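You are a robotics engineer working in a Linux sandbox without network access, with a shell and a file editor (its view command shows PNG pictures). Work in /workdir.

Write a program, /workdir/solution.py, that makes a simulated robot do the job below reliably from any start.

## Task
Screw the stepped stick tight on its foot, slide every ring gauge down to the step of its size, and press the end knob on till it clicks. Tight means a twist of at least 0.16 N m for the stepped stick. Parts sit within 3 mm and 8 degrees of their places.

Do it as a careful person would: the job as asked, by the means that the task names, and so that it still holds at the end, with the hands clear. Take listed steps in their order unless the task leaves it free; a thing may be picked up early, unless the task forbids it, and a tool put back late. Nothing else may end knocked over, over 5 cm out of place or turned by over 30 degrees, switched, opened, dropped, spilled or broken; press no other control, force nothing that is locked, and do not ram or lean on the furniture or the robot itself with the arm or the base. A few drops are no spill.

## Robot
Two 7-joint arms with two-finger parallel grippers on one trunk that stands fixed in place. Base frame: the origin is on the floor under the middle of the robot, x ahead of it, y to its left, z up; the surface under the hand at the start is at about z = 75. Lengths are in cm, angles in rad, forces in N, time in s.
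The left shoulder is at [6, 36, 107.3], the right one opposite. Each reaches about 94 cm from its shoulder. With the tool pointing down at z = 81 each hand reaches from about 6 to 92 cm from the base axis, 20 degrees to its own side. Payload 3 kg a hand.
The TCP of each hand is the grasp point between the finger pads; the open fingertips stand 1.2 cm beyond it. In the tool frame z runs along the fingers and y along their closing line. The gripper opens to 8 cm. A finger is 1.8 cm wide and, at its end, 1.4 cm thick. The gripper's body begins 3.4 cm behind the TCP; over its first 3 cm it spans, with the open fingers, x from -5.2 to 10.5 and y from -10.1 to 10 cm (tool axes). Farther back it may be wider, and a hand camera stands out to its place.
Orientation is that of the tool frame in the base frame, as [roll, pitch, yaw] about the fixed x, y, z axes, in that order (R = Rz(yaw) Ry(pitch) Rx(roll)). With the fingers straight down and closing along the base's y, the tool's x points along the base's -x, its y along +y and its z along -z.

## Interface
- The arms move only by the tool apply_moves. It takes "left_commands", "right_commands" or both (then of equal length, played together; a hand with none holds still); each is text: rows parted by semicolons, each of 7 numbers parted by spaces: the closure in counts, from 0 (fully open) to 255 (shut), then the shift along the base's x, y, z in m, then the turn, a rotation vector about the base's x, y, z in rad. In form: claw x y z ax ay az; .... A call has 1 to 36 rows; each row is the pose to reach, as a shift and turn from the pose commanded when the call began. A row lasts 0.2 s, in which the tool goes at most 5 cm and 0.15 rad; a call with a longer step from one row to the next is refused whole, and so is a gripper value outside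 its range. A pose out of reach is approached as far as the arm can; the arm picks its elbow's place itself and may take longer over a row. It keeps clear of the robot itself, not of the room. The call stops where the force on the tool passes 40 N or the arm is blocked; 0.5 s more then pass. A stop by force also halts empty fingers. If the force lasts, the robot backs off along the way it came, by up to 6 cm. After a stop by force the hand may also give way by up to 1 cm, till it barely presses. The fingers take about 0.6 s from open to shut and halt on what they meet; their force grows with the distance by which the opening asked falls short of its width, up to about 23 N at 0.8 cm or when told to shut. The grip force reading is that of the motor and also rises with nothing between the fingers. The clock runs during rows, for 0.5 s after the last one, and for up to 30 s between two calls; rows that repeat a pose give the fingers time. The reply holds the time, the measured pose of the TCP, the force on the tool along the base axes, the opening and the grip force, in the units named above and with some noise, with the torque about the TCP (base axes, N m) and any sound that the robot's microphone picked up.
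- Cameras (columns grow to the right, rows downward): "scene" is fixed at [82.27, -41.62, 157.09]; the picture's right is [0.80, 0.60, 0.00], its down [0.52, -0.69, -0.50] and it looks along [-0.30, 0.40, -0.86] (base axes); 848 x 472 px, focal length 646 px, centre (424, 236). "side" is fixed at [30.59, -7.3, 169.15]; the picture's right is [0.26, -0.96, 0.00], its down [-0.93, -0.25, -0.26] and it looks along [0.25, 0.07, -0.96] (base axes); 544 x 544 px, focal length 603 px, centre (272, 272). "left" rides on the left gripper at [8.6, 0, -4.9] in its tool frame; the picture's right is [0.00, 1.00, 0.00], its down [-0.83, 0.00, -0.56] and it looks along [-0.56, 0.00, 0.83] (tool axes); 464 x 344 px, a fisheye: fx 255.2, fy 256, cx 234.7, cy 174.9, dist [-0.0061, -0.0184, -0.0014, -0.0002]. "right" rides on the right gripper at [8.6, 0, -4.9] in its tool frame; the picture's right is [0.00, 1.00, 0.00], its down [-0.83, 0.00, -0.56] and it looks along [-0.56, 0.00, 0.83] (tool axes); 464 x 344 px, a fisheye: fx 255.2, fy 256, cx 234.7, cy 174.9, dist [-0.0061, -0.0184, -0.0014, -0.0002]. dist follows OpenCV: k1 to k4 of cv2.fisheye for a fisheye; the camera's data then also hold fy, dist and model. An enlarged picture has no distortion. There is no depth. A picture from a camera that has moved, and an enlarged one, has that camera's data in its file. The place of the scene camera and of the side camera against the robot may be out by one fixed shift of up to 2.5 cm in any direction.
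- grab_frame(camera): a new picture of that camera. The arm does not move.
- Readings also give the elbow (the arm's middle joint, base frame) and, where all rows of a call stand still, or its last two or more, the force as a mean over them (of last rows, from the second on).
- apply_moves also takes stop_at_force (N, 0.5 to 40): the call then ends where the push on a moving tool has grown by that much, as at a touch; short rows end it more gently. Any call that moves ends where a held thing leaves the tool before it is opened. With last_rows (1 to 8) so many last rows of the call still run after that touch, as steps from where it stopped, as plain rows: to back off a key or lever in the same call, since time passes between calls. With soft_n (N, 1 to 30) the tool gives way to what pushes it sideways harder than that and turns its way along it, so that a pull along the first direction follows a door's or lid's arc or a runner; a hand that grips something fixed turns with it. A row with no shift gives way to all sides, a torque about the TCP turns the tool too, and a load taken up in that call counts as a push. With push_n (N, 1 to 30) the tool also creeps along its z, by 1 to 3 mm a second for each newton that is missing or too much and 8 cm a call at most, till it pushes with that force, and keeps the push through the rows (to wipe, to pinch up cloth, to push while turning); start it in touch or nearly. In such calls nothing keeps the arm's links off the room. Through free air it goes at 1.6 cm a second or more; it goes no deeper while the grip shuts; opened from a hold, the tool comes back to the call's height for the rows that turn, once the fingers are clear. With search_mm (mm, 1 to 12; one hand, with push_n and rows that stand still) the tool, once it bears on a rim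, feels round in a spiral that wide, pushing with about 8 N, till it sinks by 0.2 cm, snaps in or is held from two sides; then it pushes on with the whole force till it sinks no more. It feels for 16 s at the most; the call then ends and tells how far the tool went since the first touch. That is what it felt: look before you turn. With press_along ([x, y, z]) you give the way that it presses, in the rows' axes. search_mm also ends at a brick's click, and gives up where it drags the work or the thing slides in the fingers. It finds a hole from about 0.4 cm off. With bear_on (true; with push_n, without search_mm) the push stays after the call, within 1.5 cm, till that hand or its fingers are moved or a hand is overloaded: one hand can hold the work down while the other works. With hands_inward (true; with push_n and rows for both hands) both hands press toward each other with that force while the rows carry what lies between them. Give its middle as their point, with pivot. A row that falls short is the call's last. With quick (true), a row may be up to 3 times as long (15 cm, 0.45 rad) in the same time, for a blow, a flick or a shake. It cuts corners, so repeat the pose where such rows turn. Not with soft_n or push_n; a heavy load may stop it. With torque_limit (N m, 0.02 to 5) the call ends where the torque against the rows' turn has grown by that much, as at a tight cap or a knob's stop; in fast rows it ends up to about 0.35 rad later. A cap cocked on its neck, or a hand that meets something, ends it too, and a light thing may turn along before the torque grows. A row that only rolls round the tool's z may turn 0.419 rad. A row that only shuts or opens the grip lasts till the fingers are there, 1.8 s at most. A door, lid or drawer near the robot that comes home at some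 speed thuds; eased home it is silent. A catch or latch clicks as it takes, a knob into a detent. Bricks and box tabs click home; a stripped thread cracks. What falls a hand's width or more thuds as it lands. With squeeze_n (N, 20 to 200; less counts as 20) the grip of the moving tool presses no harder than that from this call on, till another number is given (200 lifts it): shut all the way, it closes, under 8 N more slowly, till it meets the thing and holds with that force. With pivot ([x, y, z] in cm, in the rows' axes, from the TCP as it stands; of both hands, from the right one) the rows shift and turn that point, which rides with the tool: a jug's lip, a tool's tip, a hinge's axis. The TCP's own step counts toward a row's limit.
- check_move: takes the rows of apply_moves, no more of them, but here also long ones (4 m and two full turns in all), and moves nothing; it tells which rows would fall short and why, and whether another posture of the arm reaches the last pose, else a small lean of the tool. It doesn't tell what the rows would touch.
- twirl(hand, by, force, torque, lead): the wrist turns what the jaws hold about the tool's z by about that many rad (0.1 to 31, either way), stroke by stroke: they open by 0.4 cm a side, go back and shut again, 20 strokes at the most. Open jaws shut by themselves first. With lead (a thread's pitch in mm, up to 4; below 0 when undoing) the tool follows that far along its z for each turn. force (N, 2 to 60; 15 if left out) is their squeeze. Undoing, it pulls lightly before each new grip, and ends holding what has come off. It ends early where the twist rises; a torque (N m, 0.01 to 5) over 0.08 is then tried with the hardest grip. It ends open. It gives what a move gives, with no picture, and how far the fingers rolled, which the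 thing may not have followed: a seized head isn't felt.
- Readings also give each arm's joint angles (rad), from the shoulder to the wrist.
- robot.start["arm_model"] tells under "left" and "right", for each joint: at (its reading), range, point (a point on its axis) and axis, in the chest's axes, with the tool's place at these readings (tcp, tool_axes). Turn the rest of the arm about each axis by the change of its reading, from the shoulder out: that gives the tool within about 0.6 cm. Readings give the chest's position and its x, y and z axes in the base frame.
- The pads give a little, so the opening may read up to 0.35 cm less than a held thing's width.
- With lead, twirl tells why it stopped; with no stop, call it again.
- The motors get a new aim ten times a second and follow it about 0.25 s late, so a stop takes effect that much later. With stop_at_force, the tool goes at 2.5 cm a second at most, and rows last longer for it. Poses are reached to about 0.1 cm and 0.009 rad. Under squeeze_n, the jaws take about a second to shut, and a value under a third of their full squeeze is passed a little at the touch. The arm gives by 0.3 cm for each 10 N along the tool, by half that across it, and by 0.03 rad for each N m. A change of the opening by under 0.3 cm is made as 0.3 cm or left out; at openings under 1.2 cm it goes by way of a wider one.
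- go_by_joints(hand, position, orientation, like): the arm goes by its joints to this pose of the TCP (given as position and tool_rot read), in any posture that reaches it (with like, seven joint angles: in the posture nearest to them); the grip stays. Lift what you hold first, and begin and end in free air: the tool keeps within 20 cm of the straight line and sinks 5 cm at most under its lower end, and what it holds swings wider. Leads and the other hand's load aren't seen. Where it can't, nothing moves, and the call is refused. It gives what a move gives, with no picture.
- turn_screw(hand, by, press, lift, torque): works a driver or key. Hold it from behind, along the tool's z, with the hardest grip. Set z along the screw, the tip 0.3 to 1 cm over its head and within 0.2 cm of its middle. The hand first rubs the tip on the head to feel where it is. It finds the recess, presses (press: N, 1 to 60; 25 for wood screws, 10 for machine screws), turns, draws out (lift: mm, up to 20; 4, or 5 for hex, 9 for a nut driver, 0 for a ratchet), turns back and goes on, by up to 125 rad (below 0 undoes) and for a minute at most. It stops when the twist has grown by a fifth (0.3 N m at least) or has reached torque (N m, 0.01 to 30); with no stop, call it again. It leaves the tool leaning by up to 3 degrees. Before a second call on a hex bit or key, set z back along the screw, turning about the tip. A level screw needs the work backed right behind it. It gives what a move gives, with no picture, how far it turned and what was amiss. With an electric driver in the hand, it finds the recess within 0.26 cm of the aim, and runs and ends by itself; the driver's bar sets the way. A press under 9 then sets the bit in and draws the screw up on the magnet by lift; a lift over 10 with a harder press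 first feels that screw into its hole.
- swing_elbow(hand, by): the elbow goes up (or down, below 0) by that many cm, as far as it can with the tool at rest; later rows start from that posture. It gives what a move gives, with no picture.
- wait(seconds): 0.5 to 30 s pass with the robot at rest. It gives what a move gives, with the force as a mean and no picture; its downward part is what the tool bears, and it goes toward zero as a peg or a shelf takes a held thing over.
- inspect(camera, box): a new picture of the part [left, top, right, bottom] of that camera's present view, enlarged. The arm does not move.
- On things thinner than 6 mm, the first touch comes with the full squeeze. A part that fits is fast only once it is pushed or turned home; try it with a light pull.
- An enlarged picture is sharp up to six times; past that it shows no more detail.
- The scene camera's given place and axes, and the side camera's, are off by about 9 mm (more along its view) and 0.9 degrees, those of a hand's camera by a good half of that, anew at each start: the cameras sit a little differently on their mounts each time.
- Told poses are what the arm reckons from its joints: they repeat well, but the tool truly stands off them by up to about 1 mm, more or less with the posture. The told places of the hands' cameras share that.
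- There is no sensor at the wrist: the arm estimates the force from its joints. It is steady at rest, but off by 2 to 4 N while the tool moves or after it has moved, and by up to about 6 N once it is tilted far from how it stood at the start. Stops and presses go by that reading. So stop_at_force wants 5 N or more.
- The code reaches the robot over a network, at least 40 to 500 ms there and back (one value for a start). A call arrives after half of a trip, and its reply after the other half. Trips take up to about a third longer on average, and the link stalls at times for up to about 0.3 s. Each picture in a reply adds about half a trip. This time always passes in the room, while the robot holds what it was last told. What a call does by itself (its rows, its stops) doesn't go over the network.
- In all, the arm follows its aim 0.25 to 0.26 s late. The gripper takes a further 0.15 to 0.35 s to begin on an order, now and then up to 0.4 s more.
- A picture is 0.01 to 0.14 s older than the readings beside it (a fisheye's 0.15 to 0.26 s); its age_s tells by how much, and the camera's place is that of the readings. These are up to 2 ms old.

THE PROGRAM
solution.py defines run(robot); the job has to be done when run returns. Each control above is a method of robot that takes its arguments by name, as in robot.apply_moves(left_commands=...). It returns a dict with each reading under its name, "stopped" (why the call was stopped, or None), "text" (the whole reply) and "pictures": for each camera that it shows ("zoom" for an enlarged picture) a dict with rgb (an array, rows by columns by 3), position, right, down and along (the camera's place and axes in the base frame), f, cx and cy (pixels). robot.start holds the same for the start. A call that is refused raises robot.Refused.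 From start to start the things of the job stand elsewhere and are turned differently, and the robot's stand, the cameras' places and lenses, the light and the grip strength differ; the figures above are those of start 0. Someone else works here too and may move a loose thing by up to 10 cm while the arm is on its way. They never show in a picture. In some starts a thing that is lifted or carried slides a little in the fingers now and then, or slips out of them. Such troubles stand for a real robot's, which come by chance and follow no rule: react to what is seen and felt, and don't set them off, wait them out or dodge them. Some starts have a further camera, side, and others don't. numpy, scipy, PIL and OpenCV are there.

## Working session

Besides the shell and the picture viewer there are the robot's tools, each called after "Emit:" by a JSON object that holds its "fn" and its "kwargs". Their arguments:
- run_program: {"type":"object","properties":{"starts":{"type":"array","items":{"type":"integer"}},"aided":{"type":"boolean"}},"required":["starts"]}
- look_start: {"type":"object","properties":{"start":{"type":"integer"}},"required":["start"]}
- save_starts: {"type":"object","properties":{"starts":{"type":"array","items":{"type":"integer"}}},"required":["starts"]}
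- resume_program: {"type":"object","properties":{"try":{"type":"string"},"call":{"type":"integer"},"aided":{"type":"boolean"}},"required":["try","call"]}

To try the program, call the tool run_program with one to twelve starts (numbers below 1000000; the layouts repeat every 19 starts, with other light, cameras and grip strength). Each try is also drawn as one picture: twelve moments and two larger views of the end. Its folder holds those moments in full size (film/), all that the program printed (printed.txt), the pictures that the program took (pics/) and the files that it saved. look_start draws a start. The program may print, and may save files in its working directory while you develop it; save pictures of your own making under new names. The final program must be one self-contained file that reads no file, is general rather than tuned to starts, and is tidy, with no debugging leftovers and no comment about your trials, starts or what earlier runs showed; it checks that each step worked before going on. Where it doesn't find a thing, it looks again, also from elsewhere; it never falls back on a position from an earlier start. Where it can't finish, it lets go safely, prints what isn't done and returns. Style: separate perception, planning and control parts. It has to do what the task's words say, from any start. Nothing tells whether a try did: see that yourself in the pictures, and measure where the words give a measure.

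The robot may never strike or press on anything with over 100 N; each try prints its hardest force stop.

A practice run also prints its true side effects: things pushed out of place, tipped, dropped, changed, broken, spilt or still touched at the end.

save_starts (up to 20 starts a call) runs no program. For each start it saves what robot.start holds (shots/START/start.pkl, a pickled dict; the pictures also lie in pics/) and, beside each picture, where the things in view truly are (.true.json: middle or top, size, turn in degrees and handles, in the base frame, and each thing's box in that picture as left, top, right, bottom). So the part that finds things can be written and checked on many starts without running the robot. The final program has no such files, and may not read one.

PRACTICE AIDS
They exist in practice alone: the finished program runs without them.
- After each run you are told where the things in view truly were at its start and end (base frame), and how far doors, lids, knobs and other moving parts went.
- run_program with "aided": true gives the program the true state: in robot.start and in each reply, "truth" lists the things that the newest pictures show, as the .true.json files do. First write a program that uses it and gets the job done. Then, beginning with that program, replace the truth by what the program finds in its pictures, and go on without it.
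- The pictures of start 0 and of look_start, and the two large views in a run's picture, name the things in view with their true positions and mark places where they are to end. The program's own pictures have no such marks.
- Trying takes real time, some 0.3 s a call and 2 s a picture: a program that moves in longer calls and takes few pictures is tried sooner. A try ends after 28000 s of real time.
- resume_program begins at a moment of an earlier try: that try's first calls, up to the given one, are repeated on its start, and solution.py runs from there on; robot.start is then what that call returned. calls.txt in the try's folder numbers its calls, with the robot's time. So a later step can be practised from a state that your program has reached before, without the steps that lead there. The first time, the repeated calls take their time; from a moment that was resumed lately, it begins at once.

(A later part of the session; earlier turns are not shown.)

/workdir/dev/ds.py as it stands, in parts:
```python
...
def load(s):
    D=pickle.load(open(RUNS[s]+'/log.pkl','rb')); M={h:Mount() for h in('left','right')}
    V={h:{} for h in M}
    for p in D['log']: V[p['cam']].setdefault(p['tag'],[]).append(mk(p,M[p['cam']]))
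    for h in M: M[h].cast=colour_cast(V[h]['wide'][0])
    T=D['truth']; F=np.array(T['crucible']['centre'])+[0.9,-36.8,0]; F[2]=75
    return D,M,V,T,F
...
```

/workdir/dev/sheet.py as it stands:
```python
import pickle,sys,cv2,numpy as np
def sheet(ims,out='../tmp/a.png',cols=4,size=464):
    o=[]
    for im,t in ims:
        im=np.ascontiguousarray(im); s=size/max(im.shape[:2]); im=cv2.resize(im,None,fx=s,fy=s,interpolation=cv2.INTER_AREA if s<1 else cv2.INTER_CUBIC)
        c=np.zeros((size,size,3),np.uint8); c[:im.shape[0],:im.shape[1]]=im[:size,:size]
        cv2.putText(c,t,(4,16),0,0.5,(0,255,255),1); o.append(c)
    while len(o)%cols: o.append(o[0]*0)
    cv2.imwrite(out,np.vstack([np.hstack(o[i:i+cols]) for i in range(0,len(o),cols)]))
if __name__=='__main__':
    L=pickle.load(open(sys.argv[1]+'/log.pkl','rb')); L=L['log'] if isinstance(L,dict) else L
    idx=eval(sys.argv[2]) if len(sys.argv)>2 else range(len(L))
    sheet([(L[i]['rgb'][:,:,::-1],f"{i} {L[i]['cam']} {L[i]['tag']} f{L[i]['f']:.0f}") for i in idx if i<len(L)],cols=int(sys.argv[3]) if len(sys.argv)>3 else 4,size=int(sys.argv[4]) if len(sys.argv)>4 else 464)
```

View /workdir/tmp/a.png

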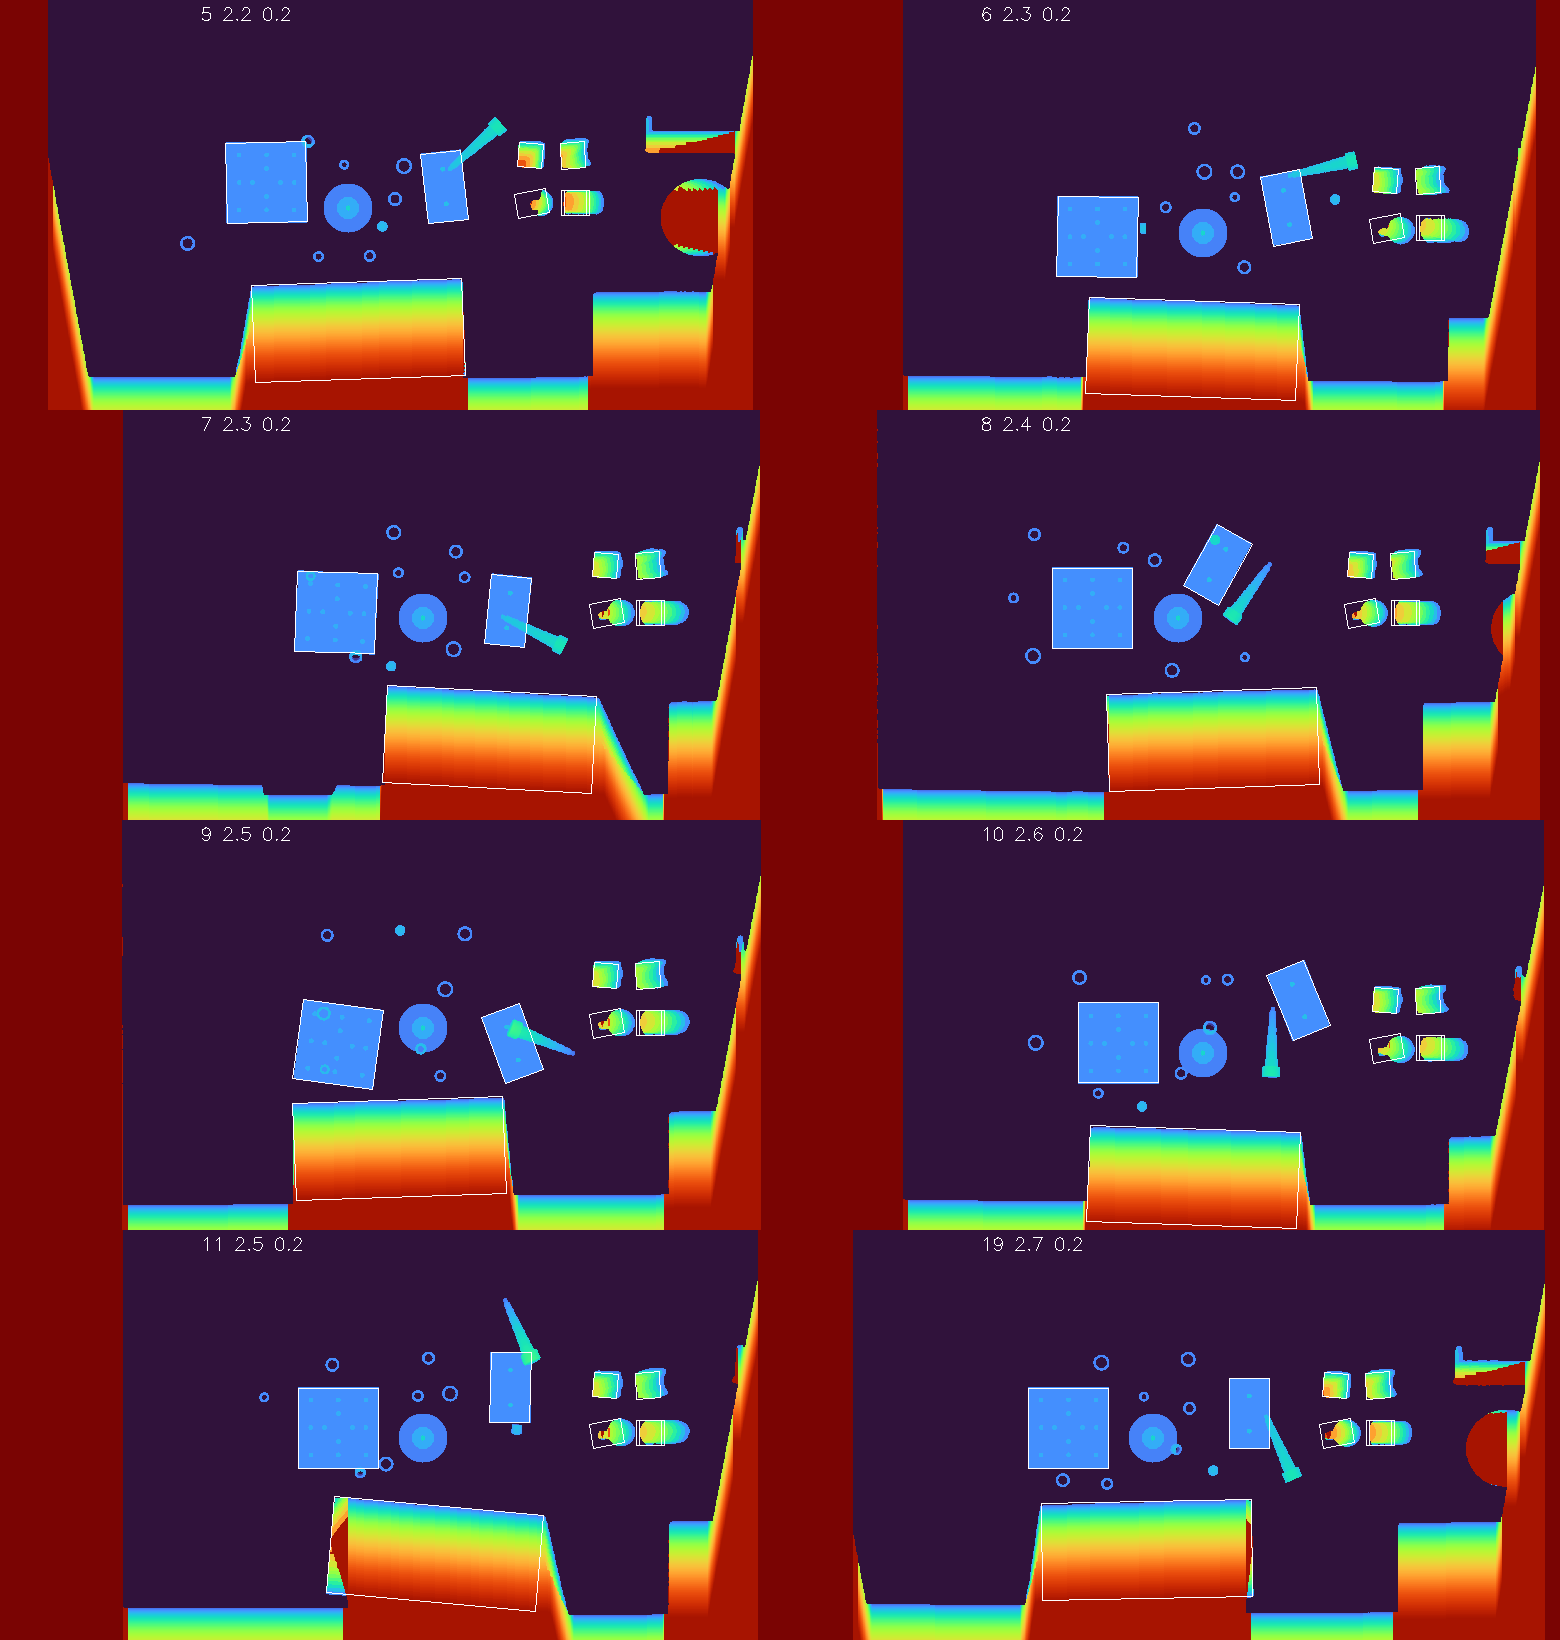

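```bash
cd /workdir/dev; ls ../runs | head -30; cat ../runs/018*/printed.txt | cut -c1-200 | head -40; python3 sheet.py ../runs/018_start0 "[0,1,2,4,5,8]" 3 500; cat e6.py e5.py | head -50
```

```text
002_start0
003_start0
004_start0
005_start0
007_start0
008_start0
009_start0
010_start0
011_start0
012_start0
013_start0
014_start0
015_start0
016_start0
017_start0
018_start0
019_start0
019_start1
020_start1
021_start1
021_start14
021_start2
021_start6
022_start10
022_start11
022_start13
022_start15
022_start18
022_start19
022_start3
down [65.35, -3.66, 78.46] 0.063 F [0.7, -0.6, 2.2] T 0.32 4.98 |  [] [-29.0]
held [65.34, -3.67, 78.48] 0.066 F [0.4, 0.2, 2.4] T 0.24 3.49 |  [] [-29.0]
turn [65.13, -3.57, 78.46] -0.141 F [-1.9, 1.0, 2.4] T 0.37 3.39 |  [] [-29.0]
turn [65.31, -3.56, 78.51] -0.359 F [-1.1, 1.2, 2.8] T 0.48 3.4 |  [] [-32.0]
turn [65.43, -3.57, 78.52] -0.572 F [0.8, -1.5, 2.3] T 0.22 3.43 |  [] [-39.0]
held [65.24, -3.71, 78.52] 0.059 F [-0.6, -0.1, 1.4] T 0.23 3.51 |  [] [-39.0]
turn [65.15, -3.62, 78.51] -0.139 F [-5.1, 1.3, 4.7] T 0.24 3.47 |  [] [-39.0]
turn [65.24, -3.51, 78.5] -0.36 F [-4.2, 1.3, 5.3] T 0.45 3.39 |  [] [-39.0]
turn [65.46, -3.58, 78.52] -0.569 F [0.5, -3.3, 4.0] T 0.52 3.42 |  [] [-39.0]
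in [65.03, -3.59, 82.04] 0.183 F [-0.2, -1.5, 3.7] T 0.14 5.03 |  [] [-39.0]
down [65.11, -3.61, 79.03] 0.161 F [0.0, -1.1, 7.3] T 0.29 5.03 |  [] [-39.0]
held [64.97, -3.64, 79.21] 0.168 F [-0.5, 0.0, 7.9] T 0.18 3.36 |  [] [-39.0]
turn [64.89, -3.51, 79.19] -0.007 F [-4.6, 0.5, 8.6] T 0.52 3.36 |  [] [-39.0]
turn [65.09, -3.44, 79.13] -0.253 F [-1.5, 1.1, 7.1] T 0.34 3.36 |  [] [-39.0]
held [65.18, -3.62, 79.08] 0.161 F [1.4, -1.0, 3.5] T 0.4 3.36 |  [] [-39.0]
turn [64.97, -3.53, 79.11] -0.018 F [-0.8, -0.8, 3.1] T 0.3 3.36 |  [] [-39.0]
turn [65.08, -3.43, 79.15] -0.255 F [-0.8, -1.9, 1.0] T 0.39 3.36 |  [] [-39.0]
def run(robot):
    x=X(robot); h='left'; F=FT[h]
    try:
        for k in range(3):
            t=time.time()
            r=x.upd(x.r.twirl(hand=h,by=31,force=20,torque=0.22,lead=1.25)); x.show(h,'tw'); x.look(h,F+UP*3,4,'tw'); truth(x,'stepped'); print(r['text'],time.time()-t)
            if r['stopped'] or 'twist' in r['text']: break
        x.grip(h,4); x.shift(h,[0,0,6],step=2)
        for az,th,d in ((23,34,24),(0,60,14),(0,90,14)):
            x.view(h,F+UP*(14 if th<80 else 8),az,th,d); rest(x,h); x.look(h,F+UP*14,2,'tip'); x.look(h,F+UP*2,4,'base'); x.grab(h)
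    finally: x.save()
def run(robot):
    x=X(robot); h='left'; F=FT[h]
    try:
        x.go(h,TP([44.92,15.0,86.3],23.5,0),step=1); rest(x,h,'around')
        x.grip(h,0); rest(x,h,'grip'); x.look(h,np.array([45,15,81]),5,'grip')
        x.shift(h,[0,0,5],step=2); rest(x,h,'lift'); x.look(h,np.array([45,15,86]),5,'lift')
        x.go(h,TP([F[0],F[1],91.3],23.5,0)); 
        x.go(h,TP([F[0],F[1],89.4],23.5,0),step=1); rest(x,h,'over'); x.look(h,F+UP*3,4,'over'); x.look('scene',F+UP*3,4,'over')
        x.go(h,TP([F[0],F[1],87.0],23.5,0),step=0.15,stop_at_force=6); x.show(h,'touch'); rest(x,h,'touch'); x.look(h,F+UP*3,4,'touch'); x.look('scene',F+UP*3,4,'touch'); truth(x,'stepped')
        r=x.upd(x.r.twirl(hand=h,by=6.3,force=20,torque=0.22,lead=1.25)); x.show(h,'tw1'); x.look('scene',F+UP*3,4,'tw1'); truth(x,'stepped')
        r=x.upd(x.r.twirl(hand=h,by=6.3,force=20,torque=0.22,lead=1.25)); x.show(h,'tw2'); x.look('scene',F+UP*3,4,'tw2'); truth(x,'stepped')
    finally: x.save()
```

View /workdir/tmp/a.png

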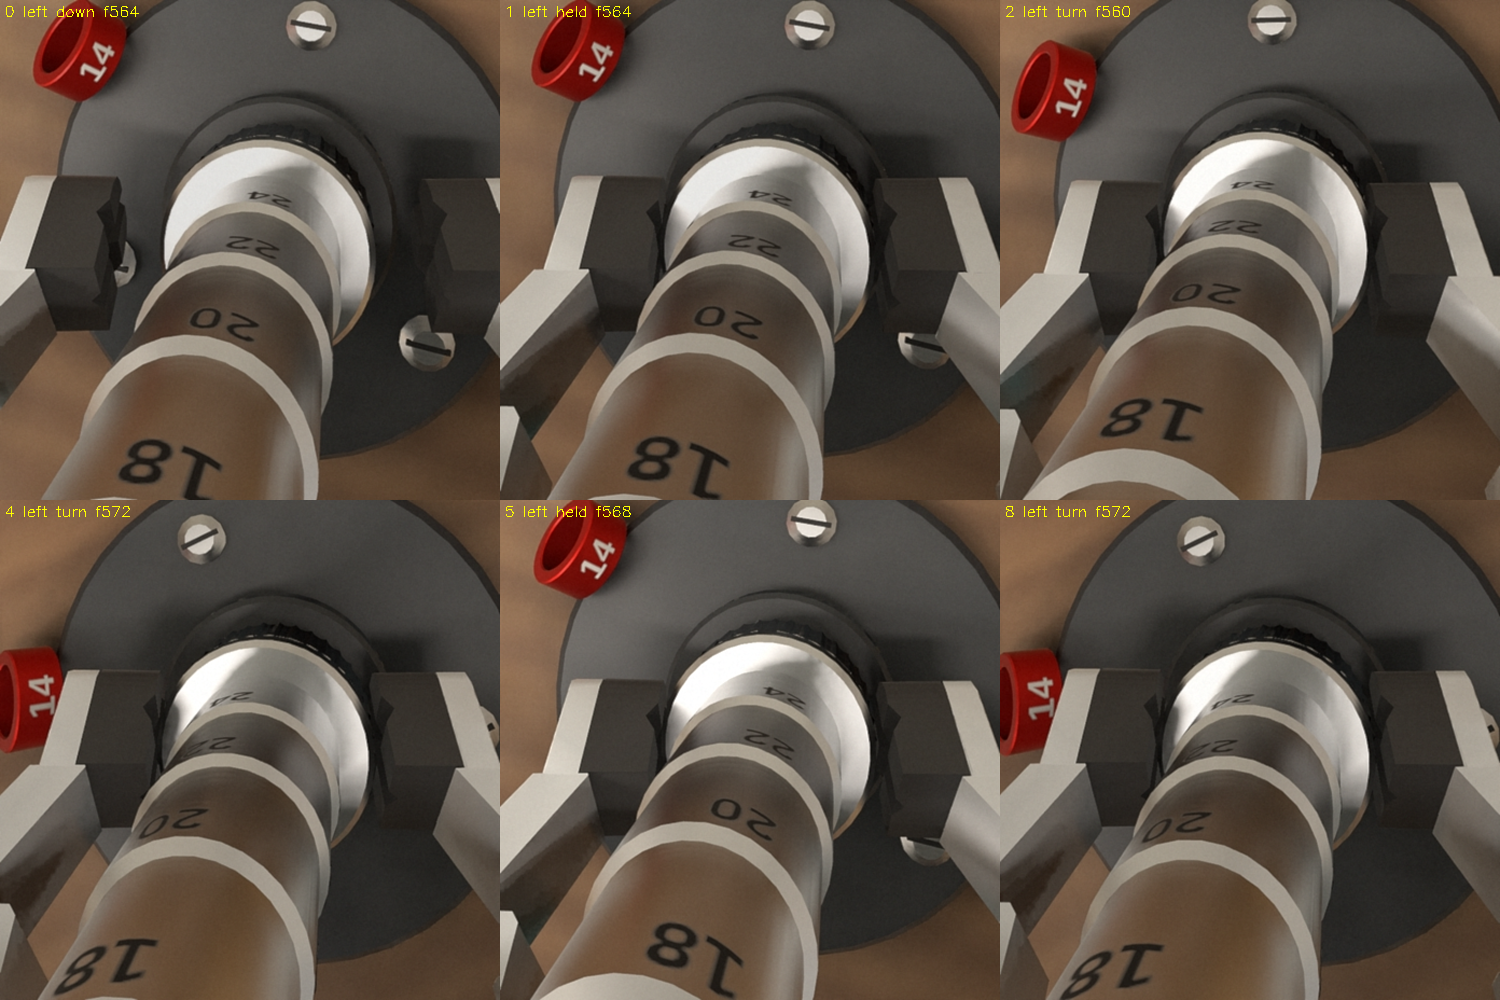

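```bash
cd /workdir/dev; python3 - <<'E'
import pickle
for r in ('008','009','010','011','012','013','016'):
    try: L=pickle.load(open(f'../runs/{r}_start0/log.pkl','rb'))
    except Exception as e: print(r,e); continue
    print(r,[(i,p['cam'][0],p['tag']) for i,p in enumerate(L)])
E
cat e4.py; cut -c1-220 ../runs/009*/printed.txt | head -30; python3 sheet.py ../runs/012_start0 "[2,3,4,5,6,7,8,9]" 4 400
```

```text
008 [(0, 'l', 'raw'), (1, 'l', 'wide'), (2, 'l', 'foot'), (3, 'l', 'foot'), (4, 'l', 'foot'), (5, 'l', 'foot'), (6, 'l', 'foot'), (7, 'l', 'stud'), (8, 'l', 'raw'), (9, 'l', 'foot'), (10, 'l', 'foot'), (11, 'l', 'orange ring gauge'), (12, 'l', 'ctx'), (13, 'l', 'orange ring gauge'), (14, 'l', 'purple ring gauge'), (15, 'l', 'ctx'), (16, 'l', 'purple ring gauge'), (17, 'l', 'red ring gauge'), (18, 'l', 'ctx'), (19, 'l', 'red ring gauge'), (20, 'l', 'stepped stick'), (21, 'l', 'ctx'), (22, 'l', 'stepped stick'), (23, 'l', 'end knob'), (24, 'l', 'ctx'), (25, 'l', 'end knob'), (26, 'r', 'raw'), (27, 'r', 'wide'), (28, 'r', 'foot'), (29, 'r', 'foot'), (30, 'r', 'foot'), (31, 'r', 'foot'), (32, 'r', 'foot'), (33, 'r', 'stud'), (34, 'r', 'raw'), (35, 'r', 'foot'), (36, 'r', 'foot'), (37, 'r', 'blue ring gauge'), (38, 'r', 'ctx'), (39, 'r', 'blue ring gauge'), (40, 'r', 'green ring gauge'), (41, 'r', 'ctx'), (42, 'r', 'green ring gauge'), (43, 'r', 'yellow ring gauge'), (44, 'r', 'ctx'), (45, 'r', 'yellow ring gauge'), (46, 'r', 'teal ring gauge'), (47, 'r', 'ctx'), (48, 'r', 'teal ring gauge')]
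009 [(0, 'l', 'grip'), (1, 'l', 'lift'), (2, 'l', 'over'), (3, 's', 'over'), (4, 'l', 'left it'), (5, 'l', 'top'), (6, 'l', 'obl'), (7, 'l', 'pre'), (8, 'l', 'around')]
010 [(0, 'l', 'above'), (1, 'l', 'grip'), (2, 'l', '40'), (3, 's', '40'), (4, 'l', '80'), (5, 's', '80'), (6, 'l', 'lift'), (7, 's', 'lift'), (8, 'l', 'there'), (9, 's', 'there'), (10, 'l', 'touch'), (11, 'l', 'open'), (12, 'l', 'open')]
011 [(0, 'l', 'grip'), (1, 'l', 'lift'), (2, 'l', 'over'), (3, 's', 'over'), (4, 'l', 'touch'), (5, 's', 'touch'), (6, 's', 'tw1'), (7, 's', 'tw2')]
012 [(0, 'l', 'tw'), (1, 'l', 'tip'), (2, 'l', 'base'), (3, 'l', ''), (4, 'l', 'tip'), (5, 'l', 'base'), (6, 'l', ''), (7, 'l', 'tip'), (8, 'l', 'base'), (9, 'l', '')]
013 [(0, 'l', 'pre'), (1, 's', 'pre'), (2, 'l', 'held'), (3, 'l', 't'), (4, 'l', 't'), (5, 'l', 't'), (6, 'l', 't'), (7, 'l', 't'), (8, 'l', 't'), (9, 'l', 't'), (10, 'l', 't'), (11, 'l', 't'), (12, 'l', 't')]
016 [(0, 'l', ''), (1, 'l', '')]
def run(robot):
    x=X(robot); h='left'
    try:
        x.go('right',TP([38,-33,105],180,0))
        a=unit(-level(np.radians(23.5))+[0,0,-0.02]); st=Part(ST,np.array([67.38,21.85,76.62])-6.95*a,a)
        G=st.at(12.5); print(G)
        g=TP([G[0],G[1],77.3],23.5,0)
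        x.grip(h,3.0); x.go(h,g.shifted(UP*6)); rest(x,h,'above'); x.grab(h,'above')
        x.go(h,g,step=1.0); rest(x,h,'down')
        x.grip(h,0); x.show(h,'grip'); x.grab(h,'grip')
        side=unit(np.cross(a,UP)); up=np.cross(side,a); C=st.origin-1.7*up
        def arc(t): return Pose(C+turn(side*np.radians(t))@(G-C)+(g.p-G),g.R)
        print(arc(45).p)
        x.follow(h,[arc(t) for t in range(4,41,4)]); rest(x,h,'40'); x.grab(h,'40'); x.look('scene',C+UP*7,12,'40')
        x.follow(h,[arc(t) for t in range(44,81,4)]); rest(x,h,'80'); x.grab(h,'80'); x.look('scene',C+UP*7,12,'80')
        x.shift(h,[0,0,5],step=1.5); rest(x,h,'lift'); x.grab(h,'lift'); x.look('scene',C+UP*10,12,'lift')
        p=x.pose(h).p
        x.go(h,TP([45,15,p[2]],23.5,0)); rest(x,h,'there'); x.grab(h,'there'); x.look('scene',np.array([45,15,85]),12,'there')
        x.go(h,TP([45,15,86],23.5,0),step=0.4,stop_at_force=5); rest(x,h,'touch'); x.grab(h,'touch')
        x.grip(h,3.0); rest(x,h,'open'); x.grab(h,'open'); x.look(h,np.array([45,15,83]),5,'open')
        for t in x.st['truth']: 
            if 'stick' in t['name']: print(t)
    finally: x.save()
above t 5.7 [66.82, 21.59, 84.88] [-3.14, 0.262, -2.731] F [0.5, 0.3, 1.2] T [0.14, 0.05, 0.06] w 4.0 0.1
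above t 6.9 [66.78, 21.63, 84.9] [-3.14, 0.26, -2.733] F [-0.1, 0.1, 1.3] T [0.06, 0.03, 0.12] w 4.0 0.1
down t 10.2 [66.89, 21.57, 77.41] [-3.131, 0.262, -2.731] F [-1.0, 1.7, 10.3] T [-0.36, 0.02, 0.12] w 3.98 0.1
grip t 11.8 [67.01, 21.47, 77.39] [-3.129, 0.263, -2.723] F [1.3, -1.5, 9.8] T [0.05, 0.01, 0.17] w 1.86 23.0
lift t 15.2 [66.83, 21.6, 86.88] [3.14, 0.262, -2.726] F [1.1, -0.1, -1.9] T [0.14, 0.39, 0.26] w 1.88 23.1
[ 7.81104610e-17 -2.74193947e-17  1.00000000e+00]
over t 27.3 [44.76, 14.89, 83.59] [-3.14, -1.33, 0.522] F [0.1, -1.2, 0.0] T [0.16, 0.24, 0.34] w 1.88 23.0
STOP stopped in row 7 (left hand): the force on the tool changed by as much as was asked; the commanded pose now lies on the row's line, as far along as the tool got
  TXT ["stopped in row 7 (left hand): the force on the tool changed by as much as was asked; the commanded pose now lies on the row's line, as far along as the tool got"]
touch t 30.0 [44.82, 14.87, 82.66] [3.141, -1.331, 0.524] F [0.0, -1.5, 3.3] T [0.05, 0.19, 0.36] w 1.88 23.1
touch t 31.2 [44.82, 14.86, 82.66] [3.141, -1.331, 0.524] F [0.3, -1.6, 3.7] T [0.05, 0.14, 0.35] w 1.88 23.4
[44.74775069 14.85436379 82.57183579]
open t 32.6 [44.74, 14.82, 82.67] [3.141, -1.331, 0.524] F [0.2, -1.7, 4.0] T [0.04, 0.28, 0.46] w 4.48 0.0
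 t 39.1 [41.32, 12.82, 94.02] [3.133, -0.588, 0.529] F [-0.1, 0.1, 2.1] T [-0.08, 0.26, 0.27] w 4.48 0.1
 t 42.0 [42.88, 13.75, 95.08] [-3.138, -0.262, 0.522] F [0.4, 0.2, 0.7] T [0.08, -0.1, 0.02] w 4.48 0.0
 t 44.9 [45.02, 14.99, 91.48] [3.14, -0.003, 0.525] F [0.4, 0.7, -0.3] T [-0.08, 0.0, 0.25] w 4.48 0.0
 t 48.5 [44.99, 15.07, 86.27] [-3.14, -0.002, 0.525] F [0.5, 0.9, 1.2] T [-0.19, -0.16, 0.17] w 4.48 0.1
```

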